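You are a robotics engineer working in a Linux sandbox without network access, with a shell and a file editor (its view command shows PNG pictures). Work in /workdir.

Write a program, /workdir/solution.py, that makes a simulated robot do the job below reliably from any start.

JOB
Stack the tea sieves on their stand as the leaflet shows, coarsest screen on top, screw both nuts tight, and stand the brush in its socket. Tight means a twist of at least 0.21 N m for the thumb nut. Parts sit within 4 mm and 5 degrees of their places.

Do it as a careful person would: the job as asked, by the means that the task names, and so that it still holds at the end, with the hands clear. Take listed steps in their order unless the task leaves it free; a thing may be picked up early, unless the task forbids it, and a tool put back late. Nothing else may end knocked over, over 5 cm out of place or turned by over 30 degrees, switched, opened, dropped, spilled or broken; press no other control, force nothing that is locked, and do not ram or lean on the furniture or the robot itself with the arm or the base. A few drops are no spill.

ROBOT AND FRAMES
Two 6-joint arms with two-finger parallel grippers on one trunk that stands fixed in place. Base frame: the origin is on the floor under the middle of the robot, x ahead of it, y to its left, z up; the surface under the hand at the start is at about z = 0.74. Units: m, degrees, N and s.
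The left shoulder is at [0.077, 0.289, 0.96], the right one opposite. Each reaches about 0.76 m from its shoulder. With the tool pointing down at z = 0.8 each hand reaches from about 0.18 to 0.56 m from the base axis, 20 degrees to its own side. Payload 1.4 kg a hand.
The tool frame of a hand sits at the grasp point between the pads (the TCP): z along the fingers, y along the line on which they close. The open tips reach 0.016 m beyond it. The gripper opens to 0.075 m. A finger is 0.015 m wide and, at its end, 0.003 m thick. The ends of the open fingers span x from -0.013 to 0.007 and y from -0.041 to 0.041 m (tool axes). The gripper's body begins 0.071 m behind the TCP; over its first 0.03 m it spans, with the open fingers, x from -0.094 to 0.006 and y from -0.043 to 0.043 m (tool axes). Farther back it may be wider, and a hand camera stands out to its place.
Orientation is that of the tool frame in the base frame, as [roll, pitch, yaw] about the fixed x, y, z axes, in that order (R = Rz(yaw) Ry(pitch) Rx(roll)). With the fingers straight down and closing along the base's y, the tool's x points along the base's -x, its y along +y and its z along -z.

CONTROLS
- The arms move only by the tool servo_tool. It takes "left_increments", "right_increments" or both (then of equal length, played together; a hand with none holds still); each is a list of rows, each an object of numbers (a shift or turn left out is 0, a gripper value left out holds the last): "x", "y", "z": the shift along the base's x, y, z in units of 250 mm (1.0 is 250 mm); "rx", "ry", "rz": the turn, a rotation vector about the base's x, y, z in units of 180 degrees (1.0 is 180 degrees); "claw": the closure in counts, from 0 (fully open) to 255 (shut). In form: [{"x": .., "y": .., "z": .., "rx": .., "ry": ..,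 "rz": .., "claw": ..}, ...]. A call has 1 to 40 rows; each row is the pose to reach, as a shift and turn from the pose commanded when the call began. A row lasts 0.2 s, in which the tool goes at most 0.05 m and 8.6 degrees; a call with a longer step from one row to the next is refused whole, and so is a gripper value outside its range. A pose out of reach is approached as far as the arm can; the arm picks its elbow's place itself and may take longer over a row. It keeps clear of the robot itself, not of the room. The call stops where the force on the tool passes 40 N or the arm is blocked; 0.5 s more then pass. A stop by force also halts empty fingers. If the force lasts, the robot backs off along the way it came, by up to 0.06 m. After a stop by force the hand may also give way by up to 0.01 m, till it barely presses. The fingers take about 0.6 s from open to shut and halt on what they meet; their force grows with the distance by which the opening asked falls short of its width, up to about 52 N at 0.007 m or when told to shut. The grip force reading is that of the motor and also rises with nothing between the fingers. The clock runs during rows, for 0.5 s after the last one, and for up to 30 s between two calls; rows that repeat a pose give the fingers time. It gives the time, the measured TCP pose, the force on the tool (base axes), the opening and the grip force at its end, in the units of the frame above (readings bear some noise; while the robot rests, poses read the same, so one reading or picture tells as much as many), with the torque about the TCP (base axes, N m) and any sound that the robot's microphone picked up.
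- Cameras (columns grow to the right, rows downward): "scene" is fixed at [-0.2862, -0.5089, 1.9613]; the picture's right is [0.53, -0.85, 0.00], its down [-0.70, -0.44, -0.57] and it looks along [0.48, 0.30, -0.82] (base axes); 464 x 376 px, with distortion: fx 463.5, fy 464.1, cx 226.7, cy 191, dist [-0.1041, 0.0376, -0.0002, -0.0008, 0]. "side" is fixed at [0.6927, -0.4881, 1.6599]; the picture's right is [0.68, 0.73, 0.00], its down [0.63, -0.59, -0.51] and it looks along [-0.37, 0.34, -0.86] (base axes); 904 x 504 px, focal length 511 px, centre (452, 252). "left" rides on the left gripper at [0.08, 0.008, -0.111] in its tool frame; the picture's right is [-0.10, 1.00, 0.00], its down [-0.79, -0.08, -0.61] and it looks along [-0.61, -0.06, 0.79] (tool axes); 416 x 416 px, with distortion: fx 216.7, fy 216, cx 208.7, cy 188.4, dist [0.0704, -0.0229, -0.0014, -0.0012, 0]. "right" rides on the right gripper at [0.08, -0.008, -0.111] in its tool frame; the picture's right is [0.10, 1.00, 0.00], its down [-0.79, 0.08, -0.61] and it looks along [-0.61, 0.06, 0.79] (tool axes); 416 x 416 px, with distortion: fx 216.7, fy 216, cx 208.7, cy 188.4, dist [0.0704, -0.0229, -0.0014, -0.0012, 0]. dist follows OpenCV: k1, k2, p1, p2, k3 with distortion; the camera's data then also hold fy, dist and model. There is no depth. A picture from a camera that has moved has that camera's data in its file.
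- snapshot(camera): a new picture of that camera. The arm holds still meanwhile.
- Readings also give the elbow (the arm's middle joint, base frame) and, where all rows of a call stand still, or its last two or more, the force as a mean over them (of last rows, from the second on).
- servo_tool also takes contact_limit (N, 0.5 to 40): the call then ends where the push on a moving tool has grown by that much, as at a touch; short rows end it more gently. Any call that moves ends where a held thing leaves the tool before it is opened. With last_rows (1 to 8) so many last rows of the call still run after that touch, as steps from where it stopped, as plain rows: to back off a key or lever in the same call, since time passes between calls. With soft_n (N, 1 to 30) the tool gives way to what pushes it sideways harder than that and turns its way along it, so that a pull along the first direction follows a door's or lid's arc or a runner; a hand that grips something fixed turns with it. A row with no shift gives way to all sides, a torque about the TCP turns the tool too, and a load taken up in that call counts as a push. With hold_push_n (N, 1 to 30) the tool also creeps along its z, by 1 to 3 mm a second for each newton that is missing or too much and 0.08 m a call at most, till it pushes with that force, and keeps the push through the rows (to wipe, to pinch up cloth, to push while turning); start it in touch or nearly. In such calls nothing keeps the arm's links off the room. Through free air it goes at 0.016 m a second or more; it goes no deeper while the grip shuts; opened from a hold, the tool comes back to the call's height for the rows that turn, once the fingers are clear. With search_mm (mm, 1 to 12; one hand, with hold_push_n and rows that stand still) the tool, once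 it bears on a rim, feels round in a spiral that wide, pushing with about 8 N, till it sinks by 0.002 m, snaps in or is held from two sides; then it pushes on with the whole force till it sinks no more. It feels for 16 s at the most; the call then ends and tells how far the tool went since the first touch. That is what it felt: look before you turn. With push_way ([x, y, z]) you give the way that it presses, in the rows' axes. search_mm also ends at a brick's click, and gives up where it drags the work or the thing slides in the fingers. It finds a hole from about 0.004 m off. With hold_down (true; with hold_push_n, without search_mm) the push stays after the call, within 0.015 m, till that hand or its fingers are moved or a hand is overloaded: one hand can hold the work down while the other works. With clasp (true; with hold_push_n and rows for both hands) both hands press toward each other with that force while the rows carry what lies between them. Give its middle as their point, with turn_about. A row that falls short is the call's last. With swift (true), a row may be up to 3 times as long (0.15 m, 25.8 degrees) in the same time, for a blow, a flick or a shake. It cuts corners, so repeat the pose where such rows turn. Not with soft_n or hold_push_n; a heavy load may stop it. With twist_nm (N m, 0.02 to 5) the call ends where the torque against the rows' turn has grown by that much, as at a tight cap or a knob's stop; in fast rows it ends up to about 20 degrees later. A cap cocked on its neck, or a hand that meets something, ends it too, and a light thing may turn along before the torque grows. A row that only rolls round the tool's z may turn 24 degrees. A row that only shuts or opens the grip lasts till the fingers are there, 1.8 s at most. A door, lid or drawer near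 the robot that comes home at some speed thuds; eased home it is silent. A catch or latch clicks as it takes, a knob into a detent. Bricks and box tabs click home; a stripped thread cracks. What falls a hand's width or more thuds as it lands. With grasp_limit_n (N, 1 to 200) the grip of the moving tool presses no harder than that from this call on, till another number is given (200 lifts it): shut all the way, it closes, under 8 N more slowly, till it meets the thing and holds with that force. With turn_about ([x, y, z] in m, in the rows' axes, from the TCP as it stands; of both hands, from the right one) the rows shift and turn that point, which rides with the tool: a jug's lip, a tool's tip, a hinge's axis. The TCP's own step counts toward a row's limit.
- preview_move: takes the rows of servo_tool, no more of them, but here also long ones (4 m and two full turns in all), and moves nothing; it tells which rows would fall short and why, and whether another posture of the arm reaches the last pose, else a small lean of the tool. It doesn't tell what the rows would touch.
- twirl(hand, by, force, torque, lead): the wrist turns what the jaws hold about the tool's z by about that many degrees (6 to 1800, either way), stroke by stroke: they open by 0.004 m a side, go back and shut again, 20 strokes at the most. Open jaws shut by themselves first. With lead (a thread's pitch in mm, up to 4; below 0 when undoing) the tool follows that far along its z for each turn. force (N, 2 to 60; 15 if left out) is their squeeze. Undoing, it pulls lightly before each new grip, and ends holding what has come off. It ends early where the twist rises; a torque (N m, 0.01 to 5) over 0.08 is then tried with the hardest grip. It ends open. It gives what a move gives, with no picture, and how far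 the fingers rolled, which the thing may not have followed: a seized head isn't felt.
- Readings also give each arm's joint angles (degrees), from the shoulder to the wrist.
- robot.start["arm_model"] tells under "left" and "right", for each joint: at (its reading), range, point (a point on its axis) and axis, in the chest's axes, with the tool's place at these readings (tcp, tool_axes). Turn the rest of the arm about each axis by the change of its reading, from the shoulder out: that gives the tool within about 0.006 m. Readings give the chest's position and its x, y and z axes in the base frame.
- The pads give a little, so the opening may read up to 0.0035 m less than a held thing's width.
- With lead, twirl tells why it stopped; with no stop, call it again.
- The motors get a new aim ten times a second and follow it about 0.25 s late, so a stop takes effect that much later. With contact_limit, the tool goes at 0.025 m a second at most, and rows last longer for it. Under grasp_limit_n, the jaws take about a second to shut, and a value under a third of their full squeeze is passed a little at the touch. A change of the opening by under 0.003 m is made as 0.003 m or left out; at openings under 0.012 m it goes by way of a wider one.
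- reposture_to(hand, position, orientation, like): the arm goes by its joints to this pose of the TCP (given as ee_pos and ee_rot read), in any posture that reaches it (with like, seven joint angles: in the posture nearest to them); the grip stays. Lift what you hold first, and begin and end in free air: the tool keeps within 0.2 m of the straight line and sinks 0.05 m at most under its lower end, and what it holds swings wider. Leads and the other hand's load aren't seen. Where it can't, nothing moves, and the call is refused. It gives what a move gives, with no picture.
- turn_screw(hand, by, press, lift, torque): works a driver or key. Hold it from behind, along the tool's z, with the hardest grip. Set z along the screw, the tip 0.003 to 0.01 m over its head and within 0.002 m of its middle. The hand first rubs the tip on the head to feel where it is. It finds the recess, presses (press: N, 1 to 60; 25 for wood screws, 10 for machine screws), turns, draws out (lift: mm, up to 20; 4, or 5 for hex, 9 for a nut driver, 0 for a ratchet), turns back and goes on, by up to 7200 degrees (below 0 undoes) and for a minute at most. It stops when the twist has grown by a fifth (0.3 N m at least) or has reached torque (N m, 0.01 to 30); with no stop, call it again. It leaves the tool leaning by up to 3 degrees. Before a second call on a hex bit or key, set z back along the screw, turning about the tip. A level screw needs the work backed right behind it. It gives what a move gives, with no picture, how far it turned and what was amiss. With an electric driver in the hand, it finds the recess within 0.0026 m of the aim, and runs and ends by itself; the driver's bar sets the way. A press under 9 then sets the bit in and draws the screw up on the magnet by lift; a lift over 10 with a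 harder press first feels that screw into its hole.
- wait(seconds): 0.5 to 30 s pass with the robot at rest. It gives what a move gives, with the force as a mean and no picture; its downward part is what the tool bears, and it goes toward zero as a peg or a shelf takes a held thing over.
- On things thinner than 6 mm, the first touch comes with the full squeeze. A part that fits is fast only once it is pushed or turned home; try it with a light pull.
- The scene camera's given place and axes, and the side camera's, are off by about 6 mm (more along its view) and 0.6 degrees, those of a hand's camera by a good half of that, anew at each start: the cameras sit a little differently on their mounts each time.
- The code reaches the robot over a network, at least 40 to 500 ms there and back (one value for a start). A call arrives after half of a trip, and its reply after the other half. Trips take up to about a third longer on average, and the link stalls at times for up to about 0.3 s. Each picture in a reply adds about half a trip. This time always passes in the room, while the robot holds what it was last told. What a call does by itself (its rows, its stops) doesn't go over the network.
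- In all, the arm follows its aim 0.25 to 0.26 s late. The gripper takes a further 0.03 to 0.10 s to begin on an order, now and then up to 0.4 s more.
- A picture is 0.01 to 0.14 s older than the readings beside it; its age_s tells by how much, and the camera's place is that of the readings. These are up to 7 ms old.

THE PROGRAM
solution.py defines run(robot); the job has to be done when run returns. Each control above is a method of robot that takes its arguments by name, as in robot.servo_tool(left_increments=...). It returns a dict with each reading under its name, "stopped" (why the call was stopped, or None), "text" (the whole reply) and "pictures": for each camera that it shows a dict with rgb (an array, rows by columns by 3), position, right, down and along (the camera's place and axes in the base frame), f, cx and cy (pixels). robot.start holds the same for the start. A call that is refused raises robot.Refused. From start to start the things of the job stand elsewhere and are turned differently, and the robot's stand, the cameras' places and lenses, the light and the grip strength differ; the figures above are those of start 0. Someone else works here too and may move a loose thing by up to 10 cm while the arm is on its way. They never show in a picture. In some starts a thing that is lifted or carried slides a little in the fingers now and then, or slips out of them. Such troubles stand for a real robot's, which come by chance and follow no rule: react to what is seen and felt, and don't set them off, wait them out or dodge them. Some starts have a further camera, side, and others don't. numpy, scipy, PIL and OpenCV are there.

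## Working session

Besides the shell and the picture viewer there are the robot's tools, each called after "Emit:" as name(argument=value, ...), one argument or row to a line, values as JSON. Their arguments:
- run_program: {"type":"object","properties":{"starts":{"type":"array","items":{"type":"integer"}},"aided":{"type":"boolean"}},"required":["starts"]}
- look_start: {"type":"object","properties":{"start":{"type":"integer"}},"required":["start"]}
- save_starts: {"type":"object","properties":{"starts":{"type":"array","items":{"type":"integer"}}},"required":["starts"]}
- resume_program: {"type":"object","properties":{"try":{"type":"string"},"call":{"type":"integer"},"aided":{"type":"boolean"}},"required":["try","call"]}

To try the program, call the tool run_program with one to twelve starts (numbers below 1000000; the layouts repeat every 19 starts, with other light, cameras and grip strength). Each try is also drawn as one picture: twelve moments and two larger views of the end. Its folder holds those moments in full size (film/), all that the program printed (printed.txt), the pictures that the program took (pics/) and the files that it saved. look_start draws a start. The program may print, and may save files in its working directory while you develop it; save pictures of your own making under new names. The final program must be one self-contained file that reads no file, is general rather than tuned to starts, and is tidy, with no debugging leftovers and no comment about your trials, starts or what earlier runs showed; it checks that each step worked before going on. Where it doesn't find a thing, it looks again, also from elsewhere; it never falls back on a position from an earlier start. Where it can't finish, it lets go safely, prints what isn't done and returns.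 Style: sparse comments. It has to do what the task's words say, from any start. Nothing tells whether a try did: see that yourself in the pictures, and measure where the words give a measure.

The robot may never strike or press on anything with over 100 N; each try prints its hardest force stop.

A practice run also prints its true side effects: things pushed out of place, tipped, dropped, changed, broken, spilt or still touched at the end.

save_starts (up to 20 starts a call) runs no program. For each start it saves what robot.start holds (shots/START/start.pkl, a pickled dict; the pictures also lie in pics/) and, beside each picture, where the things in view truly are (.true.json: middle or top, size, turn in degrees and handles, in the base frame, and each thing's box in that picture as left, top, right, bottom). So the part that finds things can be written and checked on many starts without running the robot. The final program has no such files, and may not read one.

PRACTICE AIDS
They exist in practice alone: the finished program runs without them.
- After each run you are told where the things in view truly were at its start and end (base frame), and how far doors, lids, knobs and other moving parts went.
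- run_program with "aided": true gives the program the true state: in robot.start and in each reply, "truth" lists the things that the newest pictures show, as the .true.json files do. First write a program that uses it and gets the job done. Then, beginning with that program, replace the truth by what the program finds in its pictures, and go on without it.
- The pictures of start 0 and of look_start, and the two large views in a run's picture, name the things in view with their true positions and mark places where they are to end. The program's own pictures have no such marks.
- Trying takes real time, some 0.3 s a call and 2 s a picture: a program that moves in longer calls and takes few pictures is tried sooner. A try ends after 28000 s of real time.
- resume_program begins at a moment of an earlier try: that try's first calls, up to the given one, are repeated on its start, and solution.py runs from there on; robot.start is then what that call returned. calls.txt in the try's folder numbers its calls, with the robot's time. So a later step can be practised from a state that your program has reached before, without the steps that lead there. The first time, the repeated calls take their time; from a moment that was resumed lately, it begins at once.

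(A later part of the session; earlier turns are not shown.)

```bash
cd /workdir; cat src/c_vision.py src/d_world.py
```

```text
# ---------------------------------------------------------------- pictures

MARK_SPACING = 3.5
RANDOM = np.random.default_rng(0)


def camera_pose(shot):
    axes = np.stack([shot["right"], shot["down"], shot["along"]], 1)
    return rigid(shot["position"], Rotation.from_matrix(axes).as_matrix())


class Picture:
    def __init__(self, shot):
        self.focal = np.array([shot["f"], shot.get("fy", shot["f"])])
        self.centre = np.array([shot["cx"], shot["cy"]])
        self.lens = np.array(shot.get("dist", np.zeros(5)), float)
        self.lab = cv2.cvtColor(np.asarray(shot["rgb"], np.float32) / 255, cv2.COLOR_RGB2Lab)
        self.smooth = cv2.GaussianBlur(self.lab, (0, 0), 0.6)
        self.clear = np.zeros(self.lab.shape[:2], np.uint8)
        self.clear[3:-3, 3:-3] = 1
        self.slopes = {}

    def project(self, p):
        z = np.maximum(p[..., 2], 0.001)
        x, y = np.clip(p[..., 0] / z, -1.6, 1.6), np.clip(p[..., 1] / z, -1.6, 1.6)
        k1, k2, p1, p2 = self.lens[:4]
        r = x * x + y * y
        g = 1 + r * (k1 + r * k2)
        return np.stack([x * g + 2 * p1 * x * y + p2 * (r + 2 * x * x),
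                         y * g + p1 * (r + 2 * y * y) + 2 * p2 * x * y], -1) * self.focal + self.centre

    def index(self, uv):
        rows, columns = self.clear.shape
        i = np.rint(uv).astype(np.int32)
        return np.clip(i[..., 1], 0, rows - 1) * columns + np.clip(i[..., 0], 0, columns - 1)

    def shows(self, p):
        return (self.clear.ravel()[self.index(self.project(p))] > 0) & (p[..., 2] > 0.03)

    def blind(self, p, pad):
        """Leaves out the hull of some points."""
        hull = cv2.convexHull(np.rint(self.project(p)).astype(np.int32))
        cv2.fillPoly(self.clear, [hull], 0)
        cv2.polylines(self.clear, [hull], True, 0, 2 * pad + 1)

    def edges_at(self, T, marks):
        """Pixels and outward normals of a part's marks at poses T in the camera's frame."""
        R = np.swapaxes(T[..., :3, :3], -1, -2)
        p = marks[:, :3] @ R + T[..., None, :3, 3]
        uv = self.project(p)
        along = unit(self.project(p + 0.0005 * marks[:, 3:6] @ R) - uv)
        return uv, np.stack([-along[..., 1], along[..., 0]], -1)

    def likeness(self, T, marks, blur):
        """How well the picture's slopes agree with a part's edges at each of the poses T."""
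        if blur not in self.slopes:
            soft = cv2.GaussianBlur(self.lab, (0, 0), blur)
            g = np.concatenate([cv2.Sobel(soft, -1, 1, 0), cv2.Sobel(soft, -1, 0, 1)], -1) * (blur * 2.5 / 8)
            g *= self.clear[..., None] / (np.linalg.norm(g, axis=-1, keepdims=True) + 7)
            self.slopes[blur] = g.reshape(-1, 6)
        uv, n = self.edges_at(T, marks)
        g, n = self.slopes[blur][self.index(uv)], n.astype(np.float32)
        inward = -(g[..., :3] * n[..., :1] + g[..., 3:] * n[..., 1:])
        fit = np.einsum("nmc,mc->nm", inward, marks[:, 6:9].astype(np.float32))
        fit *= np.abs(fit) / (np.linalg.norm(inward, axis=-1) + 0.02)
        plain = ~marks[:, 6:9].any(1)
        if plain.any():
            g, n = g[:, plain], n[:, plain]
            along = g[..., :3] * n[..., 1:] - g[..., 3:] * n[..., :1]
            fit[:, plain] = np.linalg.norm(inward[:, plain], axis=-1) - np.linalg.norm(along, axis=-1)
        number = marks[:, 9].astype(int)
        weight = np.bincount(number)[number] ** -0.5
        return fit @ (weight / weight.sum())

    def nearest_edges(self, uv, n, colours, reach):
        """Offsets along the normals to the best edge of each colour, and its strength."""
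        steps = np.arange(-reach - 1, reach + 1.01, 0.5)
        line = uv[:, None] + n[:, None] * steps[:, None]
        across = np.stack([-n[:, 1], n[:, 0]], -1)[:, None]
        profile = np.mean([cv2.remap(self.smooth, (line + across * k).astype(np.float32), None, cv2.INTER_LINEAR,
                                     borderMode=cv2.BORDER_REPLICATE) for k in (-1.2, 0, 1.2)], 0)
        step = profile[:, :-2] - profile[:, 2:]
        s = np.where(colours.any(1)[:, None], np.einsum("msc,mc->ms", step, colours), np.linalg.norm(step, axis=2))
        steps = steps[2:-2]
        peak = np.where((s[:, 1:-1] >= s[:, :-2]) & (s[:, 1:-1] >= s[:, 2:]), np.maximum(s[:, 1:-1], 0), 0)
        j, i = (peak * np.exp(-(steps / reach) ** 2)).argmax(1), np.arange(len(uv))
        a, b, c = s[i, j], s[i, j + 1], s[i, j + 2]
        return steps[j] + np.clip(0.25 * (a - c) / np.minimum(a - 2 * b + c, -1e-6), -0.5, 0.5), peak[i, j]

    def sensitivity(self, T, marks, n):
        """Pixels that each mark moves along its normal for a small twist of the part."""
        p = apply(T, marks[:, :3])
        uv = self.project(p)
        g = np.stack([((self.project(p + 1e-5 * e) - uv) * n).sum(1) for e in T[:3, :3].T], -1) / 1e-5
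        return np.c_[g, np.cross(marks[:, :3], g)]


def thinned(marks, most):
    return marks[np.linspace(0, len(marks) - 1, min(most, len(marks))).astype(int)]


def draw_twists(covariance, count):
    value, axes = np.linalg.eigh(covariance)
    return RANDOM.standard_normal((count, 6)) * np.sqrt(np.maximum(value, 0)) @ axes.T


def best_twist(picture, T, marks, covariance):
    """Searches from coarse to fine, within the covariance, for the twist that fits the part to the picture."""
    marks = thinned(marks[marks[:, 10] > 0], 110)
    A = picture.sensitivity(T, marks, picture.edges_at(T, marks)[1])
    seen = A.T @ A / len(A)
    pixels = np.sqrt(np.trace(seen @ covariance))
    if pixels < 0.7:
        return np.zeros(6)
    stiffness = np.linalg.inv(covariance)
    tries = np.r_[np.zeros((1, 6)), 1.3 * draw_twists(covariance, int(np.clip(40 * pixels ** 2, 200, 2500)))]
    for blur in (4, 2.5, 2.5, 1.5, 1.5, 1, 1):
        if blur > max(pixels, 1):
            continue
        doubt = np.einsum("ni,ij,nj->n", tries, stiffness, tries)
        best = tries[np.argsort(0.004 * doubt - picture.likeness(T @ twist(tries), marks, blur))[:12]]
        near = np.linalg.inv(stiffness + seen * 6 / blur ** 2)
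        tries = np.r_[best, np.repeat(best, 25, 0) + draw_twists(near, 25 * len(best))]
    return best[0]


class Match:
    """The fit of a part's edges to a picture, as evidence on the twist from its expected pose T."""

    def __init__(self, picture, T, covariance, marks_at):
        self.quality, self.likeness, self.count, self.surprise = 0.0, 0.0, 0, np.inf
        self.expected, self.twist, marks = T, np.zeros(6), marks_at(T)
        if marks[:, 10].sum() < 10:
            return
        x = best_twist(picture, T, marks, covariance)
        if np.abs(x[:3]).max() > 0.001 or np.abs(x[3:]).max() > 0.02:
            marks = marks_at(T @ twist(x))
            if marks[:, 10].sum() < 10:
                return
        own = marks[:, 9:10] == np.unique(marks[:, 9])
        bias = np.hypot(0.25, 0.00015 * picture.focal[0] / np.linalg.norm(T[:3, 3]))
        for reach in (3, 2, 2, 1.5):
            uv, n = picture.edges_at(T @ twist(x), marks)
            offset, strength = picture.nearest_edges(uv, n, marks[:, 6:9], reach)
            A = picture.sensitivity(T @ twist(x), marks, n)
            wanted, miss = offset + A @ x, offset
            for _ in range(3):
                w = np.clip(strength / 4, 0, 1) ** 2 / (1 + (miss / (0.35 * reach)) ** 2) ** 2 / 0.5 ** 2
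                # Each edge may lie a little off as a whole, which caps what it can tell.
                shared = own * w[:, None]
                share = shared.T / (shared.sum(0) + bias ** -2)[:, None]
                weighted = A.T * w - (A.T @ shared) @ share
                self.information, self.pull = weighted @ A, weighted @ wanted
                x = covariance @ np.linalg.solve(np.eye(6) + self.information @ covariance, self.pull)
                miss = wanted - A @ x
                miss = miss - own @ (share @ miss)
        clear = marks[:, 10] > 0
        self.twist, self.count, self.edges = x, int(clear.sum()), marks[:, 9]
        self.hits = np.clip(strength / 2 - 0.3, 0, 1) * (np.abs(wanted - A @ x) < 0.7 + bias)
        # Faint edges count only where they show.
        self.quality = float(np.average(self.hits, weights=np.where(clear, 1, 0.3 * self.hits)))
        self.likeness = float(picture.likeness((T @ twist(x))[None], marks[clear], 1)[0])
        self.surprise = float(x @ np.linalg.solve(covariance, x))

    def chi_square(self, covariance):
        """How much worse the edges fit if the pose is held to the given covariance."""
        x = covariance @ np.linalg.solve(np.eye(6) + self.information @ covariance, self.pull)
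        d = x - self.twist
        return float(x @ np.linalg.solve(covariance, x) + d @ self.information @ d)


# ---------------------------------------------------------------- what is known of the arms and the parts

PARTS = ("stand", "pan", "ring", "ring", "ring", "fine screen", "medium screen", "coarse screen", "lid", "bar",
         "nut", "nut", "brush")
FIRST_SHAPE = {"bar": "bar on blocks"}
SHAPE_ERROR = spread(0.15, 0.1)
DRIFT = spread(0.7, 0.2)
JOLT = spread(4, 4)
SLIP = spread((5, 0.7, 5), (2, 10, 2))


class Frame:
    """A pose that hangs on a parent's, with six slots in the world's Kalman filter."""

    def __init__(self, world, parent=None, local=np.eye(4), covariance=spread(0, 0)):
        self.world, self.slots = world, world.allot(self, 6)
        self.hang(parent, local, covariance)

    def hang(self, parent, local, covariance):
        self.parent, self.local = parent, local
        self.world.P[self.slots], self.world.P[:, self.slots] = 0, 0
        self.doubt(covariance)

    def doubt(self, covariance):
        self.world.P[self.slots, self.slots] += covariance

    def pose(self):
        return self.parent.pose() @ self.local if self.parent else self.local

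    def place(self):
        return self.pose()[:3, 3]

    def jacobian(self):
        J = self.parent.jacobian() if self.parent else np.zeros((6, len(self.world.P)))
        J[:, self.slots] += adjoint(self.pose())
        return J

    def absorb(self, change):
        self.local = self.local @ twist(change)


class Linkage:
    """The true tool pose for a reading: joint offsets, the mount's shift and tilt, and sag."""

    def __init__(self, world, hand, reading):
        self.world, self.hand, self.slots = world, hand, world.allot(self, 15)
        self.errors = np.r_[np.zeros(9), np.radians([0, -0.65, 0, 0.25, 0, 0.3])]
        deviation = np.r_[np.radians([0.6] * 3 + [2.8] * 3), 0.01, 0.005, 0.005, np.radians([0.4] * 3 + [0.25] * 3)]
        world.P[self.slots, self.slots] = np.diag(deviation ** 2)
        self.q = joints(hand, reading)

    def bends(self, q, e):
        upper, fore, last = np.sin([q[..., 1], q[..., 1] + q[..., 2] - ELBOW_BEND, q[..., 1:4].sum(-1)])
        sag = e[..., 12:] * np.stack([upper + 0.7 * fore, fore, last], -1)
        return e[..., :6] + sag @ np.eye(6)[1:4]

    def mount(self, e):
        base = rigid(arm_base(self.hand))
        return base @ twist(e[..., 6:12]) @ inverse(base)

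    def pose(self, e=None):
        e = self.errors if e is None else e
        return self.mount(e) @ forward(self.hand, self.q + self.bends(self.q, e))

    def joints_for(self, T):
        q = joints(self.hand, inverse(self.mount(self.errors)) @ T)
        return q - self.bends(q - self.errors[:6], self.errors)

    def jacobian(self):
        J = np.zeros((6, len(self.world.P)))
        J[:, self.slots] = untwist(self.pose(self.errors + 1e-5 * np.eye(15)) @ inverse(self.pose())).T / 1e-5
        return J

    def absorb(self, change):
        self.errors = self.errors + change


class Tool(Frame):
    def __init__(self, world, hand, start):
        self.hand, self.reading, self.opening = hand, read_pose(start, hand), start[hand + "_grip_width"]
        super().__init__(world, Linkage(world, hand, self.reading), np.eye(4), DRIFT)
        self.mount = inverse(self.reading) @ camera_pose(start["pictures"][hand])
        self.camera = Frame(world, self, self.mount, spread((3, 3, 4), 0.35))
        self.fingers = Thing(world, "fingers", open_fingers(), self)
        self.finger_looks = 0

    def read(self, reading):
        """Takes a new reading; the part of the error that no model explains fades with the way gone."""
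        step = untwist(inverse(self.reading) @ reading)
        self.reading, self.parent.q = reading, joints(self.hand, reading)
        keep = np.exp(-np.linalg.norm(step[:3]) / 0.06 - np.linalg.norm(step[3:]) / 0.3)
        self.local = twist(keep * untwist(self.local))
        self.world.P[self.slots] *= keep
        self.world.P[:, self.slots] *= keep
        self.doubt((1 - keep ** 2) * DRIFT)

    def joints_for(self, T):
        return self.parent.joints_for(T @ inverse(self.local))


class Thing(Frame):
    def __init__(self, world, name, shape, parent=None):
        super().__init__(world, parent)
        self.name, self.shape = name, shape
        self.known = self.seen = self.missed = False
        self.lost, self.match = True, None

    def move_to(self, parent, covariance):
        self.hang(parent, inverse(parent.pose()) @ self.pose() if parent else self.pose(), covariance)

    def held(self):
        return isinstance(self.parent, Tool)

    def in_own_axes(self, covariance):
        """Carries the covariance of a twist over from the parent's frame."""
        G = adjoint(inverse(self.local))
        return G @ covariance @ G.T


class World:
    def __init__(self, start):
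        self.P, self.owners = np.zeros((0, 0)), []
        self.tools = {hand: Tool(self, hand, start) for hand in HANDS}
        self.things = [Thing(self, name, SHAPES[FIRST_SHAPE.get(name, name)]) for name in (*PARTS, "tray")]
        *self.parts, self.tray = self.things
        self.stand, self.back = self.things[0], 0.0
        self.plinth = Thing(self, "plinth", Shape(0.5, 0.86, [], [PLINTH]))

    def allot(self, owner, size):
        self.P = np.pad(self.P, (0, size))
        self.owners.append(owner)
        return slice(len(self.P) - size, len(self.P))

    def known(self):
        return [thing for thing in self.things if thing.known]

    def picture(self, hand, shot):
        tool, picture = self.tools[hand], Picture(shot)
        tool.read(camera_pose(shot) @ inverse(tool.mount))
        picture.tool = tool
        if tool.opening > OPEN - 0.002 and tool.finger_looks < 3:
            tool.finger_looks += 1
            self.fuse(picture, tool.fingers, self.compare(picture, tool.fingers))
        to_camera = inverse(tool.camera.local)
        for side in (1, -1):
            for rows in (FINGER[:3], FINGER[2:]):
                picture.blind(apply(to_camera, [(x, side * (tool.opening / 2 + y), z) for z, back, thick in rows
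                                                for x in (back, FINGER_FRONT) for y in (0, thick)]), 3)
        picture.clear[int(picture.project(apply(to_camera, [-0.094, 0, -0.046]))[1]):] = 0
        return picture

    def marks(self, picture, thing, T):
        """The marks of a thing that the camera can see if it lies at T in the camera's frame."""
        eye = inverse(T)[:3, 3]
        marks = thing.shape.outline(eye, MARK_SPACING * np.linalg.norm(eye) / picture.focal[0])
        marks = marks[picture.shows(apply(T, marks[:, :3]))]
        if thing is picture.tool.fingers:
            return marks
        marks = marks[~thing.shape.hides(eye, marks[:, :3], -0.0004)]
        camera = picture.tool.camera.pose()
        for other in self.known() + [self.plinth]:
            if other is not thing and not (other.lost and other.known) and len(marks):
                back = inverse(other.pose()) @ camera
                marks = marks[~other.shape.hides(back[:3, 3], apply(back @ T, marks[:, :3]), 0.001)]
        return marks

    def relation(self, picture, thing):
        camera, T = picture.tool.camera, thing.pose()
        return inverse(camera.pose()) @ T, adjoint(inverse(T)) @ (thing.jacobian() - camera.jacobian())

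    def expected(self, picture, thing):
        T, H = self.relation(picture, thing)
        return T, H @ self.P @ H.T + SHAPE_ERROR

    def compare(self, picture, thing, more=0.0):
        T, covariance = self.expected(picture, thing)
        return Match(picture, T, covariance + more, lambda T: self.marks(picture, thing, T))

    def share_shown(self, picture, thing):
        """The share of a thing's outline that is in the picture and not behind something else."""
        T = self.relation(picture, thing)[0]
        eye = inverse(T)[:3, 3]
        if T[2, 3] < 0 or np.linalg.norm(eye) > 0.5:
            return 0.0
        whole = thing.shape.outline(eye, MARK_SPACING * np.linalg.norm(eye) / picture.focal[0])
        return len(self.marks(picture, thing, T)) / max(1, np.sum(~thing.shape.hides(eye, whole[:, :3], -0.0004)))

    def fuse(self, picture, thing, match):
        """An iterated Kalman update with a match."""
        if match.count == 0:
            return
        done = np.zeros(len(self.P))
        for _ in range(3):
            T, H = self.relation(picture, thing)
            shared = self.P @ H.T
            gain = shared @ np.linalg.inv(np.eye(6) + match.information @ (H @ shared + SHAPE_ERROR))
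            change = gain @ (match.pull - match.information @ (untwist(inverse(match.expected) @ T) - H @ done))
            for owner in self.owners:
                owner.absorb((change - done)[owner.slots])
            small, done = np.abs(change - done).max() < 0.002, change
            if small:
                break
        self.P = self.P - gain @ match.information @ shared.T
        self.P = (self.P + self.P.T) / 2

    def track(self, picture):
        """Fits all known things in the picture, the stand first, and notes which are not where they were."""
        shown = {thing: self.share_shown(picture, thing) for thing in self.known()}
        for thing in self.things:
            thing.seen, thing.missed, thing.match = False, False, None
        for thing in sorted(shown, key=lambda thing: -shown[thing] * thing.shape.radius):
            if shown[thing] < 0.12:
                continue
            match = self.compare(picture, thing)
            if match.count and (match.quality < 0.65 or match.surprise > 25) and shown[thing] > 0.3:
                jolt = thing.in_own_axes(SLIP) if thing.held() else JOLT
                jolted = self.compare(picture, thing, jolt)
                if (jolted.quality > max(match.quality + 0.17 * (match.surprise < 25) - 0.02, 0.7)
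                        and jolted.likeness > 0.6 * thing.shape.sure):
                    match = jolted
                    if match.chi_square(self.expected(picture, thing)[1]) > 20:
                        thing.doubt(jolt)
                    match.surprise = 0
            thing.match = match
            thing.seen = match.quality > 0.6 and match.surprise < 30 and match.likeness > 0.4 * thing.shape.sure
            thing.missed = not thing.seen and shown[thing] > 0.6 and match.count >= 15
            if thing.lost:
                thing.seen = thing.seen and match.quality > 0.75 and shown[thing] > 0.5
            if thing.seen:
                thing.lost = False
                self.fuse(picture, thing, match)

    def discover(self, picture):
        """Looks over the whole picture for the things that are lost."""
        absent = set()
        for thing in sorted(self.things, key=lambda thing: (thing.name == "brush", thing is self.tray, thing.name == "pan")):
            if thing.lost and thing.shape not in absent and (self.stand.known or thing is self.stand):
                if not self.recognise(picture, thing):
                    absent.add(thing.shape)

    def recognise(self, picture, thing):
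        shape, before = thing.shape, (thing.parent, thing.local)
        wide = 4 if shape.round else 12
        covariance = spread((wide, wide, 3 if thing.known else 0.7), (0.3, 0.3, 0 if shape.round else 5))
        if thing.name == "brush":
            covariance, parent = spread((0.7, 0.7, 0.5), (2, 2, 0)), self.tray
            poses = [rigid((*HOLDER, TRAY_FLOOR))] * self.tray.known
        else:
            parent, poses = None, [T @ rigid(R=turn(2, yaw)) for T in self.candidates(picture, thing)
                                   for yaw in ((0, np.pi) if thing in (self.stand, self.tray) else (0,))]
        found = []
        for T in poses:
            thing.hang(parent, T, covariance)
            match = self.compare(picture, thing)
            thing.hang(parent, T @ twist(match.twist), covariance)
            if self.convinces(picture, thing, match):
                found.append((match.likeness + match.quality, T, match))
        if not found:
            if thing.known or not parent:
                thing.hang(*before, covariance)
            thing.known = thing.known or bool(parent and poses)
            return False
        _, T, thing.match = max(found, key=lambda entry: entry[0])
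        thing.hang(parent, T, covariance + (parent is None) * spread((100, 100, 0), (0, 0, 0 if shape.round else 30)))
        self.fuse(picture, thing, thing.match)
        self.back = max(self.back, thing.place()[0] + 0.1)
        thing.known, thing.seen, thing.lost = True, True, False
        return True

    def convinces(self, picture, thing, match):
        """Whether a match is good enough to find a lost thing by; less is asked where it was to be expected."""
        asked = 0.7 if thing.parent or thing.known and thing is self.stand else 1
        if match.quality < 0.85 or match.likeness < asked * thing.shape.sure or match.count < asked * 15:
            return False
        telling = match.hits[match.edges >= thing.shape.telling]
        return (len(telling) >= 7 and telling.mean() > 0.6 and self.share_shown(picture, thing) > asked * 0.5
                and self.vacant(thing, thing.place()[None])[0] and not self.is_ring(picture, thing))

    def vacant(self, thing, p):
        """Whether points on the table are clear of the other parts."""
        clear = np.ones(len(p), bool)
        for other in self.parts:
            if other.parent is None and not other.lost and thing is not self.tray:
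                local = apply(inverse(other.pose()), p + UP * 0.005)
                clear &= (np.hypot(local[:, 0], local[:, 1]) > other.shape.radius if other.shape.round
                          else other.shape.solids[0].distance(local) > 0.005)
        return clear

    def is_ring(self, picture, thing):
        """Whether what looks like the pan shows a ring's ledge."""
        if thing.name != "pan":
            return False
        shape, thing.shape = thing.shape, SHAPES["ring"]
        match = self.compare(picture, thing, spread((10, 10, 0), 0))
        thing.shape = shape
        return match.quality > 0.85 and match.likeness > SHAPES["ring"].sure

    def candidates(self, picture, thing):
        """The likeliest upright poses for a thing on the table."""
        shape, camera, centre = thing.shape, picture.tool.camera.pose(), picture.tool.place()
        grid = np.arange(-0.3, 0.3, 0.003 if shape.radius < 0.02 else 0.005 if shape.round else 0.007)
        p = np.stack(np.meshgrid(centre[0] + grid, centre[1] + grid, TABLE + shape.rest), -1).reshape(-1, 3)
        local = apply(inverse(camera), p + UP * min(shape.height, 0.03))
        p = p[(picture.shows(local) | (thing is self.tray)) & (np.linalg.norm(local, axis=1) < 0.5) & self.vacant(thing, p)]
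        if len(p) == 0:
            return []
        away = p - camera[:3, 3]
        if shape.round:
            eye = np.array([-np.median(np.hypot(away[:, 0], away[:, 1])), 0, -away[0, 2]])
            marks = shape.outline(eye, 0.003)
            marks = marks[~shape.hides(eye, marks[:, :3], -0.0004)]
            yaw = np.arctan2(away[:, 1], away[:, 0])
        else:
            marks = Shape(0, 0, [Line(e.a, e.b, e.out, e.colour) for e in shape.edges[:4]], []).outline(UP, 0.005)
            p, yaw = np.repeat(p, 3, 0), RANDOM.uniform(0, np.pi, 3 * len(p))
        marks, x = thinned(marks[marks[:, 10] > 0], 48), np.c_[p, yaw]
        for blur, keep, jitter in ((2.5 if shape.round else 5, 150, 0.003), (2.5, 60, 0.002), (1.5, 40, 0.001), (1, 40, 0)):
            score = np.concatenate([picture.likeness(inverse(camera) @ rigid(part[:, :3], turn(2, part[:, 3])), marks, blur)
                                    for part in np.array_split(x, len(x) // 4000 + 1)])
            order, chosen = np.argsort(-score)[:3000], []
            while len(order) and len(chosen) < 6:
                near = np.linalg.norm(x[order, :2] - x[order[0], :2], axis=1) < min(shape.radius, 0.04)
                chosen.append(order[near][:keep // 6])
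                order = order[~near]
            best = [rigid(x[i[0], :3], turn(2, x[i[0], 3])) for i in chosen[:4] if score[i[0]] > 0.3 * shape.sure]
            x = np.repeat(x[np.concatenate(chosen)], 12, 0)
            x = x + RANDOM.standard_normal(x.shape) * jitter * (1, 1, 0, 0 if shape.round else 1.5 / shape.radius)
        return best
```

```bash
cd /workdir; cat src/e_plan.py src/f_hand.py
```

```text
# ---------------------------------------------------------------- room for the hands

def hand_balls(opening):
    """Balls (x, y, z, radius) that fill the fingers, the gripper's body, the wrist and the camera."""
    balls = []
    for z, back, r, n in ((0.0145, -0.004, 0.0017, 2), (0.009, -0.01, 0.002, 3), (0.003, -0.016, 0.0022, 4),
                          (-0.004, -0.022, 0.0027, 5), (-0.012, -0.028, 0.0035, 5), (-0.021, -0.035, 0.005, 5),
                          (-0.032, -0.048, 0.007, 5), (-0.044, -0.08, 0.01, 5)):
        balls += [(x, s * (opening / 2 + r), z, r) for x in np.linspace(back + r, FINGER_FRONT - r, n) for s in (1, -1)]
    root = max(opening / 2 + 0.01, 0.031)
    balls += [(x, y, -0.06, 0.014) for x in np.linspace(-0.083, -0.005, 5) for y in (root, -root)]
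    balls += [(x, 0, -0.06, 0.014) for x in (-0.083, -0.063)]
    balls += [(x, y, -0.086, 0.018) for x in np.linspace(-0.079, -0.009, 4) for y in (-0.028, 0, 0.028)]
    balls += [(-0.044, 0, z, r) for z, r in ((-0.125, 0.036), (-0.166, 0.055), (-0.21, 0.06))]
    balls += [(x, 0, -0.123, 0.01) for x in (0.0, 0.02, 0.04, 0.06)]
    balls += [(0.086, y, -0.12, 0.016) for y in (0.008, -0.008)]
    return np.array(balls)


def load_balls(thing, grip):
    """Balls that fill a held thing, in the tool's frame; grip is the thing's pose there."""
    balls = np.concatenate([solid.balls() for solid in thing.shape.solids if solid.balls().size])
    return np.c_[apply(grip, balls[:, :3]), balls[:, 3]]


def placed(poses, balls):
    return balls[:, :3] @ np.swapaxes(poses[:, :3, :3], 1, 2) + poses[:, None, :3, 3]


class Room:
    """Where a hand can be: joint limits and the gaps to the table, the parts and what stands behind them."""

    def __init__(self, world, hand, opening, load=None, without=()):
        self.tool, self.balls = world.tools[hand], hand_balls(opening)
        self.bulky = self.balls[self.balls[:, 3] > 0.008]
        if load is not None:
            self.balls = np.r_[self.balls, load]
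        self.things = [(inverse(thing.pose()), thing.shape) for thing in world.known()
                       if thing not in without and not thing.held()]
        self.back, self.middle = world.back, world.stand.place()[1]

    def ease(self, poses):
        """Degrees to the nearest joint limit, or millimetres to where the arm thinks that it meets its plinth."""
        q = self.tool.joints_for(poses)
        margins = np.degrees(np.minimum(q - JOINT_LOW, JOINT_HIGH - q))
        margins[:, 2] *= np.minimum(np.abs(margins[:, 2]) / 50, 1)
        ease = margins.min(1)
        near = (ease > -5) & (poses[:, 0, 3] < 0.35)
        gap = PLINTH.distance(placed(forward(self.tool.hand, q[near]), self.bulky)) - self.bulky[:, 3]
        ease[near] = np.minimum(ease[near], 1000 * gap.min(1))
        return ease

    def gaps(self, poses, balls=None):
        """The gap around each ball at each pose, up to 0.03."""
        balls = self.balls if balls is None else balls
        p = placed(poses, balls)
        floor = TABLE + np.where(balls[:, 3] > 0.008, 0.012, 0.002)
        leaflet = self.back + 0.3 * (p[..., 2] - TABLE) + 0.6 * np.maximum(p[..., 1] - self.middle, 0)
        gap = np.minimum(p[..., 2] - floor, leaflet - p[..., 0])
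        near = p[..., 0] < 0.24
        gap[near] = np.minimum(gap[near], PLINTH.distance(p[near]) + 0.004)
        for to_thing, shape in self.things:
            local, reach = apply(to_thing, p), balls[:, 3] + 0.03
            near = (local[..., 2] < shape.height + reach) & (np.hypot(local[..., 0], local[..., 1]) < shape.radius + reach)
            if near.any():
                gap[near] = np.minimum(gap[near], np.min([s.distance(local[near]) for s in shape.solids], 0))
        return np.minimum(gap - balls[:, 3], 0.03)

    def gap(self, poses):
        return self.gaps(poses).min(1)

    def route(self, start, goal, margin=0.015):
        """Poses to pass from start to goal, joined by free straight ways, or None."""
        ends = np.array([start, goal])
        end_gap, least_ease = self.gap(ends), min(1.0, self.ease(ends).min() - 0.5)

        def free(poses):
            away = np.linalg.norm(poses[:, None, :3, 3] - ends[:, :3, 3], axis=-1)
            need = np.minimum((end_gap - 0.002 + 0.08 * np.maximum(away - 0.03, 0)).min(1), margin)
            ok = self.ease(poses) > least_ease
            ok[ok] = self.gap(poses[ok]) > need[ok]
            return ok

        def joined(A, B):
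            way = between(A, B, 0.008)
            return free(way[::-5]).all() and free(way).all()

        if joined(start, goal):
            return [goal]
        nodes, halfway = [], forward(self.tool.hand, joints(self.tool.hand, ends).mean(0))
        turned_far = np.linalg.norm(rotvec(start @ inverse(goal))) > 1.5
        for end, other in (ends, ends[::-1]):
            home = unit((arm_base(self.tool.hand) - end[:3, 3]) * (1, 1, 0))
            tipped = Rotation.from_rotvec(np.cross(UP, home) * 0.25).as_matrix() @ end[:3, :3]
            shifts = [np.zeros(3)] + [turn(2, a) @ home * d for a in np.radians([0, 30, -30, 60, -60, 95, -95])
                                      for d in (0.06, 0.13)]
            for up, shift, R in itertools.product((0, 0.02, 0.05, 0.09, 0.14, 0.19), shifts,
                                                  (end[:3, :3], (halfway if turned_far else other)[:3, :3], tipped)):
                nodes.append(rigid(end[:3, 3] + up * UP + shift, R))
        nodes = np.array(nodes)
        nodes = np.r_[ends, nodes[free(nodes)]]
        angle = np.arccos(np.clip((np.einsum("aij,bij->ab", nodes[:, :3, :3], nodes[:, :3, :3]) - 1) / 2, -1, 1))
        length = np.linalg.norm(nodes[:, None, :3, 3] - nodes[:, :3, 3], axis=-1) + 0.1 * angle
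        cramped = 1 + 60 * (0.03 - self.gap(nodes))
        cost = np.where(angle < 2.4, length * (cramped[:, None] + cramped) / 2 + 0.04, np.inf)
        checked = set()
        for _ in range(400):
            before = dijkstra(cost, indices=1, return_predecessors=True)[1]
            if before[0] < 0:
                return None
            path = [0]
            while path[-1] != 1:
                path.append(before[path[-1]])
            for a, b in zip(path, path[1:]):
                if (a, b) not in checked:
                    if not joined(nodes[a], nodes[b]):
                        # Ways much like a blocked one are tried later.
                        alike = np.exp(-(length[a][:, None] + length[b]) / 0.06)
                        cost += 0.1 * (alike + alike.T)
                        cost[a, b] = cost[b, a] = np.inf
                        break
                    checked.add((a, b))
            else:
                return list(nodes[path[1:]])
        return None

    def worth(self, poses, heights, watched):
        """How comfortable it is to come straight down to each pose, with a point of the tool's frame in clear sight.

        Below 0 it can't be done."""
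        ease = np.min([self.ease(raised(poses, h)) for h in (min(heights), max(heights))], 0)
        worth = np.minimum((ease - 1) / 12, 1)
        bulk = np.clip((-self.balls[:, 2] - 0.02) / 0.035, 0, 1)
        for h in heights:
            ok = worth > 0
            room = (self.gaps(raised(poses[ok], h)) - 0.0005 - 0.0035 * bulk) / (0.002 + 0.02 * bulk)
            worth[ok] = np.minimum(worth[ok], room.min(1))
        sight = np.linspace(self.tool.camera.local[:3, 3], watched, 9)[:-3]
        ok = worth > 0
        worth[ok] *= 0.4 + 20 * np.maximum(self.gaps(raised(poses[ok], heights[1]), np.c_[sight, np.zeros(6)]).min(1), 0)
        return worth


# ---------------------------------------------------------------- moving a hand

STIFFNESS = np.array([80, 80, 80, 12, 12, 12])
FRICTION = np.radians([0.12, 0.28, 0.1, 0.18, 0.2, 0.2])
WEIGHTS = {"pan": 1.8, "ring": 1.8, "lid": 1.5, "bar": 0.5, "nut": 0.6}
SLIDE = spread((1.0, 0.2, 1.0), (0.5, 1.5, 0.5))


class Trouble(Exception):
    """A step didn't work."""


class Hand:
    """One arm, moved by the true poses of its tool."""

    def __init__(self, robot, world, name):
        self.robot, self.world, self.name, self.tool = robot, world, name, world.tools[name]
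        self.aim, self.astray, self.reply = self.tool.reading, False, robot.start
        self.load = self.grasp = None

    def pose(self):
        return self.tool.pose()

    def miss(self, T):
        return T[:3, 3] - self.pose()[:3, 3]

    def room(self, opening=None):
        load = load_balls(self.load, self.load.local) if self.load else None
        return Room(self.world, self.name, self.tool.opening if opening is None else opening, load)

    def torque_about(self, point):
        """The upward part of the torque on the tool, about a point."""
        force, torque = self.reply[self.name + "_ft_force"], self.reply[self.name + "_wrist_torque"]
        return torque[2] + np.cross(self.pose()[:3, 3] - point, force)[2]

    def play(self, aims, opening=None, **options):
        """Runs through commanded poses; tells whether it got to the last one."""
        aims = [T for A, B in zip([self.aim, *aims], aims) for T in between(A, B, 0.045, 8.5)]
        claw = {} if opening is None else {"claw": int(round(255 * (1 - min(opening, OPEN) / OPEN)))}
        for first in range(0, len(aims), 40):
            part = aims[first:first + 40]
            steps = [np.r_[(T - self.aim)[:3, 3] / 0.25, rotvec(T @ inverse(self.aim)) / np.pi] for T in part]
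            rows = [dict(zip(("x", "y", "z", "rx", "ry", "rz"), step.tolist()), **claw) for step in steps]
            self.reply = self.robot.servo_tool(**{self.name + "_increments": rows}, **options)
            self.tool.opening = self.reply[self.name + "_grip_width"]
            self.tool.read(read_pose(self.reply, self.name))
            short = " ".join(str(text) for key, text in self.reply.items() if "out of reach" in key)
            arrived = not (short or self.reply["stopped"])
            self.aim = part[-1] if arrived else self.tool.reading
            if short:
                row = re.match(r"row (\d+).*short by 0\.00?[012]? m", short)
                if row and not self.reply["stopped"]:
                    self.aim = rigid(part[int(row.group(1)) - 1][:3, 3], self.aim[:3, :3])
                self.astray = True
            if self.load and self.tool.opening < 0.4 * self.grasp.width:
                self.lose()
            if not arrived:
                return False
        return True

    def sag(self, q):
        if self.load is None:
            return 0.0
        z = (forward(self.name, q + 1e-4 * np.eye(7, 6)) @ self.load.local)[:, 2, 3]
        return WEIGHTS.get(self.load.name, 0.2) * (z[:6] - z[6]) / 1e-4 / STIFFNESS

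    def command(self, T, near=False):
        """The pose to command so as to get to T. On a short way part of the joints' present lag stays."""
        q = self.tool.joints_for(T)
        aim = q + self.sag(q)
        if near:
            now = joints(self.name, self.aim)
            aim += 0.6 * np.clip(now - self.tool.parent.q - self.sag(q), -0.015, 0.015)
            aim += FRICTION * np.tanh((aim - now) / 0.004)
        return forward(self.name, np.clip(aim, JOINT_LOW + 0.005, JOINT_HIGH - 0.005))

    def glide(self, aim, step):
        way = between(self.aim, aim, step, 7)
        if not self.play([*way, way[-1]]):
            raise Trouble("the %s hand was stopped" % self.name)

    def nudge(self, shift, step=0.003):
        q = joints(self.name, shifted(self.aim, shift))
        self.glide(forward(self.name, np.clip(q, JOINT_LOW + 0.005, JOINT_HIGH - 0.005)), step)

    def lower(self, T, within=0.001, tries=3):
        """Comes down to T and nudges the tool sideways, never back up, as the joints lag otherwise on that way."""
        for _ in range(tries):
            miss = self.miss(T)
            if np.hypot(miss[0], miss[1]) < within and miss[2] > -0.002:
                return
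            self.glide(self.command(raised(T, -max(miss[2], 0)), near=True), 0.007)

    def follow(self, route, opening=None):
        """Goes straight from pose to pose, to end in free air."""
        aims, last = [], self.aim
        for via in route:
            way = between(last, self.command(via), 0.022 if self.load else 0.03, 7.5)
            aims, last = aims + [*way, way[-1], way[-1]], way[-1]
        if not self.play(aims[:-1], opening):
            return False
        if self.astray:
            # After a row that fell short, only a reading in free air tells the commanded pose.
            self.aim, self.astray = forward(self.name, self.tool.parent.q + self.sag(self.tool.parent.q)), False
        return True

    def rise(self, height):
        self.follow([raised(self.pose(), height)])

    def travel(self, T, opening=None, route=None):
        if opening is not None and opening < self.tool.opening - 0.003:
            room = self.room(opening)
            if self.room().gap(T[None])[0] < 0.015 < room.gap(self.pose()[None])[0]:
                self.grip(opening)
        route = route or self.room(max(self.tool.opening, opening or 0)).route(self.pose(), T)
        if route is None:
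            raise Trouble("no free way for the %s hand" % self.name)
        if not self.follow(route, opening) or np.linalg.norm(self.miss(T)) > 0.015:
            raise Trouble("the %s hand was held up on its way" % self.name)

    def grip(self, opening, force=200):
        self.play([self.aim] * 2, opening, grasp_limit_n=force)

    def take(self, thing, grasp):
        self.grip(0, 35)
        if abs(self.tool.opening - grasp.width) > 0.0025 + 0.04 * grasp.width:
            self.grip(grasp.opening)
            thing.lost = True
            raise Trouble("the grip on the %s missed" % thing.name)
        thing.shape, self.load, self.grasp = SHAPES[thing.name], thing, grasp
        thing.move_to(self.tool, spread(0, 0))
        thing.doubt(thing.in_own_axes(spread((2, 1.5, 1.5), (2.5, 3, 3))))

    def let_go(self):
        thing, self.load = self.load, None
        thing.move_to(None, spread((1.5, 1.5, 2), 2))
        self.grip(self.grasp.opening)

    def lose(self):
        thing, self.load = self.load, None
        thing.hang(None, rigid((*thing.place()[:2], TABLE + thing.shape.rest)), JOLT)
        thing.lost = True
        raise Trouble("the %s slipped out of the fingers" % thing.name)

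    def look(self):
        if self.load:
            self.load.doubt(self.load.in_own_axes(SLIDE))
        shot = self.robot.snapshot(camera=self.name)["pictures"][self.name]
        picture = self.world.picture(self.name, shot)
        self.world.track(picture)
        return picture
```

```bash
cd /workdir; sed -n 1,300p src/g_job.py
```

```text
# ---------------------------------------------------------------- grips and seats

PLATE, PITCH, SKIRT, LEDGE = 0.01, 0.034, 0.008, 0.011
RIMS = PLATE + 0.03 + PITCH * np.arange(4)
BAR_SEAT, NUT_SEAT, THREAD_TOP, STUD_TIP = 0.146, 0.156, 0.163, 0.17
SOCKET_FLOOR, SOCKET_TOP = 0.0105, 0.0343
TIP = np.array([0.001, 0.0, 0.016])
AZIMUTHS = np.radians(np.arange(0, 360, 6))
PICK_HEIGHTS = (0, 0.015, 0.04)
OVER = 0.02


class Grasp:
    """The tool's pose on an upright part, its tips depth below a point, and the width that it should then read."""

    def __init__(self, point, depth, tilt, width, liking=0.0):
        tip = np.array(point) - (0.4 * depth * np.tan(np.radians(22 - tilt)), 0, depth)
        self.pose = rigid(tip, pointing(0, tilt)) @ rigid(-TIP)
        self.width, self.opening, self.liking = width, width + 0.018, liking - abs(tilt - 20) / 40


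def grasps(name):
    top, tilts = SHAPES[name].height, (5, 14, 22, 30, 36, 42)
    if name in ("pan", "ring"):
        return [Grasp((0, side * 0.049, top), 0.017, tilt, 0.004) for tilt in tilts for side in (1, -1)]
    if name.endswith("screen"):
        return [Grasp((0, 0, top), 0.014, tilt, 0.012) for tilt in tilts]
    if name == "lid":
        return [Grasp((0, 0, top), 0.017, tilt, 0.0152) for tilt in tilts]
    if name == "bar":
        return [Grasp((x, 0, top), 0.0085, tilt, 0.0375, -3 * abs(x)) for tilt in tilts for x in (-0.02, 0, 0.025)]
    if name == "nut":
        return [Grasp((0, 0, top), 0.011, tilt, 0.0288) for tilt in (-15, -5) + tilts]
    return [Grasp((0, 0, z), 0.016, tilt, 0.0136, -10 * (z - 0.06) - 1.5 * (tilt < 0) + abs(tilt - 20) / 40)
            for tilt in (-52, -45, -38, -30, -20, -10, 20, 30, 42, 48, 54, 60) for z in (0.06, 0.07)]


class Seat:
    """Where a part belongs, on the stand or (without one) on the table, and how far above that it begins to enter."""

    def __init__(self, stand, local, entry=0.0, below=None):
        self.stand, self.local, self.entry, self.below = stand, local, entry, below

    def pose(self, play=0.0003):
        """The pose of the seated part: centred on the part below, and by some play nearer to the stand's axis."""
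        T = self.stand.pose() @ self.local if self.stand else self.local
        if self.below is None:
            return T
        off = apply(inverse(T), self.below.place()) * (1, 1, 0)
        return T @ rigid(off - unit(off) * min(np.linalg.norm(off), play))

    def heights(self, least=0.0):
        return np.linspace(least, self.entry + OVER, 3)

    def offset(self, thing):
        return inverse(self.pose()) @ thing.pose()

    def holds(self, thing):
        T = self.offset(thing)
        slope = np.hypot(T[2, 0], T[2, 1]) if thing.shape.round else abs(T[2, 0])
        high = T[2, 3] + thing.shape.radius * slope
        return not thing.lost and np.hypot(T[0, 3], T[1, 3]) < 0.004 and high < max(0.003, 0.25 * self.entry)


def turnings(thing):
    return rigid(R=turn(2, AZIMUTHS if thing.shape.round else np.array([0, np.pi])))


def resting(thing):
    """A thing's pose, set upright unless it clearly leans."""
    T = thing.pose()
    return T if tilt_of(T) > 6 else rigid(T[:3, 3], turn(2, yaw_of(T)))


def rolled(degrees):
    """A roll of the bar about its length, which its holes allow and which lets the arm reach farther."""
    return turned_about(np.eye(4), UP * 0.004, turn(0, np.radians(degrees)))


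def release_height(thing, seat, roll):
    """The bar is let go just over its seat, where the fingertips stay clear of the lid."""
    return 0.0 if thing.shape.round or not seat.stand else 0.004 + 0.0007 * abs(roll)


def nearest_turning(thing, base, grip, near):
    """The tool's pose that has the thing at base, with the bearing nearest to that of the pose near."""
    T = base @ grip
    if thing.shape.round:
        M = base[:3, :3].T @ near[:3, :3] @ grip[:3, :3].T
        return base @ rigid(R=turn(2, np.arctan2(M[1, 0] - M[0, 1], M[0, 0] + M[1, 1]))) @ grip
    return T if T[:3, 1] @ near[:3, 1] > 0 else base @ rigid(R=turn(2, np.pi)) @ grip


# ---------------------------------------------------------------- looking for things

VIEWS = (((0.38, 0.12, 1.0), -35, 15), ((0.3, 0.12, 0.98), 0, 0), ((0.37, 0.36, 1.0), 5, 12),
         ((0.25, 0.14, 0.97), -70, 0), ((0.25, 0.33, 1.0), -10, 3), ((0.46, 0.22, 0.98), -15, 25))
PARK = ((0.28, 0.42, 1.0), -10, 10)
SIGHT = np.array([-0.38, 0.0, 0.925])
TABLE_SPOTS = np.array([(x, y, TABLE) for x in (0.28, 0.48) for y in (-0.45, -0.27, -0.09, 0.09, 0.27, 0.45)])


def view_pose(hand, view):
    p, azimuth, tilt = view
    return rigid(np.multiply(p, (1, SIDE[hand.name], 1)), pointing(azimuth * SIDE[hand.name], tilt))


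class Lookout:
    """Both hands, as the bearers of their cameras."""

    def __init__(self, robot):
        self.world = World(robot.start)
        self.hands = [Hand(robot, self.world, name) for name in HANDS]
        self.stand, self.stand_checked = self.world.stand, False

    def survey(self):
        for view, hand in itertools.product(VIEWS, self.hands):
            hand.follow([view_pose(hand, view)])
            self.world.discover(hand.look())
            if all(thing.known for thing in self.world.things):
                return
        for thing in self.world.things[::-1]:
            if not thing.known:
                self.find(thing)

    def park(self, hand):
        if np.linalg.norm(hand.miss(view_pose(hand, PARK))) > 0.03:
            hand.travel(view_pose(hand, PARK))

    def make_way_for(self, hand):
        for other in self.hands:
            if other is not hand:
                self.park(other)

    def viewpoints(self, point, distance, count):
        """Hands and poses from which a camera sees a point, the nearest first and then from other sides."""
        R = np.array([pointing(azimuth, tilt) for azimuth in range(-120, 121, 20) for tilt in (0, 15, 30, 45)])
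        views = []
        for hand in self.hands:
            room = hand.room(OPEN)
            poses = rigid(point - R @ (distance * SIGHT + hand.tool.mount[:3, 3]), R)
            sight = np.c_[np.linspace(0, 0.7 * distance, 12)[:, None] * SIGHT + hand.tool.mount[:3, 3], np.zeros(12)]
            poses = poses[(room.ease(poses) > 5) & (room.gap(poses) > 0.025)]
            for T, clear in zip(poses, room.gaps(poses, sight).min(1)):
                effort = np.linalg.norm(hand.miss(T)) + 0.1 * np.linalg.norm(rotvec(T @ inverse(hand.pose())))
                views.append([effort - 15 * min(clear, 0.02), hand, T])
        for _ in range(min(count, len(views))):
            _, hand, T = views.pop(int(np.argmin([view[0] for view in views])))
            yield hand, T
            for view in views:
                view[0] += 2 * np.exp(-np.linalg.norm(rotvec(view[2] @ inverse(T))) ** 2)

    def look_from(self, hand, T):
        self.make_way_for(hand)
        opening = None if hand.load else OPEN
        route = hand.room(opening).route(hand.pose(), T)
        if route:
            hand.travel(T, opening, route)
            self.world.discover(hand.look())

    def find(self, thing):
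        """Looks for a lost thing around its last place, and then all over the table."""
        last = thing.place() if thing.known else np.array([0.4, 0.0, TABLE])
        spots = sorted(TABLE_SPOTS, key=lambda spot: np.linalg.norm(spot - last))
        near = 0.33 if thing.shape.radius > 0.04 else 0.22
        for point, distance, count in [(last, near, 3)] + [(spot, 0.33, 1) for spot in spots] + [(last, 0.26, 6)]:
            for hand, T in self.viewpoints(point, distance, count) if thing.lost else ():
                self.look_from(hand, T)
                if not thing.lost:
                    return
        if thing.lost:
            raise Trouble("the %s can't be found" % thing.name)

    def sight(self, hand, thing):
        """Makes sure of a thing, as far as the hand's camera can see it."""
        picture = hand.look()
        if not thing.seen and thing.match and thing.match.count >= 12:
            thing.lost = True
            self.world.discover(picture)
            raise Trouble("the %s is not where it was" % thing.name)

    def sight_stand(self, hand):
        """Makes sure of the stand or of what it bears; in doubt, steps back for a better look."""
        hand.look()
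        family = [thing for thing in self.world.things if self.stand in (thing, thing.parent)]
        if any(thing.seen for thing in family) or not any(thing.match and thing.match.count > 25 for thing in family):
            return
        if not self.stand_checked:
            before, back = self.stand.pose(), inverse(self.stand.pose()) @ hand.pose()
            self.stand.lost = True
            hand.rise(0.03)
            self.find(self.stand)
            if np.abs(self.stand.pose() - before)[:3].dot((0.1, 0.1, 0, 1)).max() > 0.012:
                raise Trouble("the stand has been moved")
            self.stand_checked = True
            self.make_way_for(hand)
            hand.travel(raised(self.stand.pose() @ back, 0.02))
            hand.look()


# ---------------------------------------------------------------- picking and placing

class Fitter(Lookout):
    def __init__(self, robot):
        super().__init__(robot)
        self.homes = {}

    def options(self, hand, thing, base, grip, opening, heights):
        """Tool poses that have the thing at base, and what each is worth."""
        poses = base @ turnings(thing) @ grip
        without = () if np.allclose(base[:3, 3], thing.place()) else (thing,)
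        worth = Room(self.world, hand.name, opening, without=without).worth(
            poses, heights, apply(inverse(grip), UP * min(thing.shape.height, 0.04)))
        facing = unit(-poses[:, :2, 0]) @ unit(base[:2, 3] - arm_base(hand.name)[:2])
        return poses, np.where(worth > 0, worth + 0.3 * (1 + facing), -9)

    def seatings(self, hand, thing, seat, grip, opening):
        """Worth, tool pose and roll of the ways to seat a thing, the best first."""
        ways = []
        for roll in (0, 3, -3, 6, -6, 9, -9, 12, -12) if seat.stand and not thing.shape.round else (0,):
            heights = seat.heights(release_height(thing, seat, roll))
            poses, worth = self.options(hand, thing, seat.pose() @ rolled(roll), grip, opening, heights)
            ways += [(w - (roll / 12) ** 2 - abs(roll) / 20, T, roll) for w, T in zip(worth, poses) if w > 0]
        return sorted(ways, key=lambda way: -way[0])

    def plans(self, thing, start, seat):
        """Worth, hand, grasp and picking pose of the ways to take a thing from start to its seat, the best first."""
        plans = []
        for hand, grasp in itertools.product(self.hands, grasps(thing.name)):
            picks, worth = self.options(hand, thing, start, grasp.pose, grasp.opening, PICK_HEIGHTS)
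            for placing, _, _ in self.seatings(hand, thing, seat, grasp.pose, grasp.opening)[:1] if worth.max() > 0 else ():
                plans.append((min(worth.max(), placing) + 0.3 * placing + grasp.liking, hand, grasp, picks[worth.argmax()]))
        return sorted(plans, key=lambda plan: -plan[0])

    def free_places(self, thing):
        """Places on the trays that this thing or a large one has left."""
        others = [other for other in self.world.parts if other is not thing and other.parent is None]
        return [Seat(None, home) for owner, home in self.homes.items()
                if (owner is thing or owner.shape.round and thing.shape.round and owner.shape.radius > 0.04)
                and not any(other.shape.round and np.linalg.norm((other.place() - home[:3, 3])[:2])
                            < other.shape.radius + thing.shape.radius + 0.01 for other in others)]

    def relay(self, thing, seat):
        """Sets a thing down where it can be taken on to its seat."""
        legs = []
        for place in self.free_places(thing):
            second = self.plans(thing, place.pose(), seat)
            first = second and self.plans(thing, resting(thing), place)
            if first:
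                legs.append((min(first[0][0], second[0][0]), first[0], place))
        if not legs:
            raise Trouble("the %s is out of reach" % thing.name)
        _, (_, hand, grasp, near), place = max(legs, key=lambda leg: leg[0])
        self.pick(hand, thing, grasp, near)
        self.put_down(hand, place)

    def pick(self, hand, thing, grasp, near):
        def target(height):
            return raised(nearest_turning(thing, resting(thing), grasp.pose, near), height)

        self.make_way_for(hand)
        for _ in range(2):
            hand.travel(target(0.04), grasp.opening)
            self.sight(hand, thing)
            if np.linalg.norm(hand.miss(target(0.04))[:2]) < 0.009:
                break
        hand.lower(target(0.02), 0.003, 2)
        self.sight(hand, thing)
        hand.lower(target(0), 0.0015)
        if hand.miss(target(0))[2] < -0.005:
            raise Trouble("the fingers didn't get round the %s" % thing.name)
        self.homes.setdefault(thing, resting(thing))
        hand.take(thing, grasp)
        hand.rise(0.035)
        hand.look()

    def carry(self, hand, seat):
        """Brings the load over a seat; gives the roll with which it is to enter."""
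        thing = hand.load
        for _, T, roll in self.seatings(hand, thing, seat, inverse(thing.local), hand.grasp.opening)[:6]:
            over = raised(T, seat.entry + OVER)
            route = hand.room().route(hand.pose(), over)
            if route:
                hand.travel(over, route=route)
                return roll
        raise Trouble("no way to carry the %s" % thing.name)

    def put_down(self, hand, place):
        thing = hand.load
        self.carry(hand, place)
        for height in (0.008, 0):
            hand.look()
            hand.lower(raised(nearest_turning(thing, place.pose(), inverse(thing.local), hand.pose()), height), 0.003, 2)
        hand.let_go()
        hand.rise(0.04)
        hand.look()

    def peep(self, hand):
```

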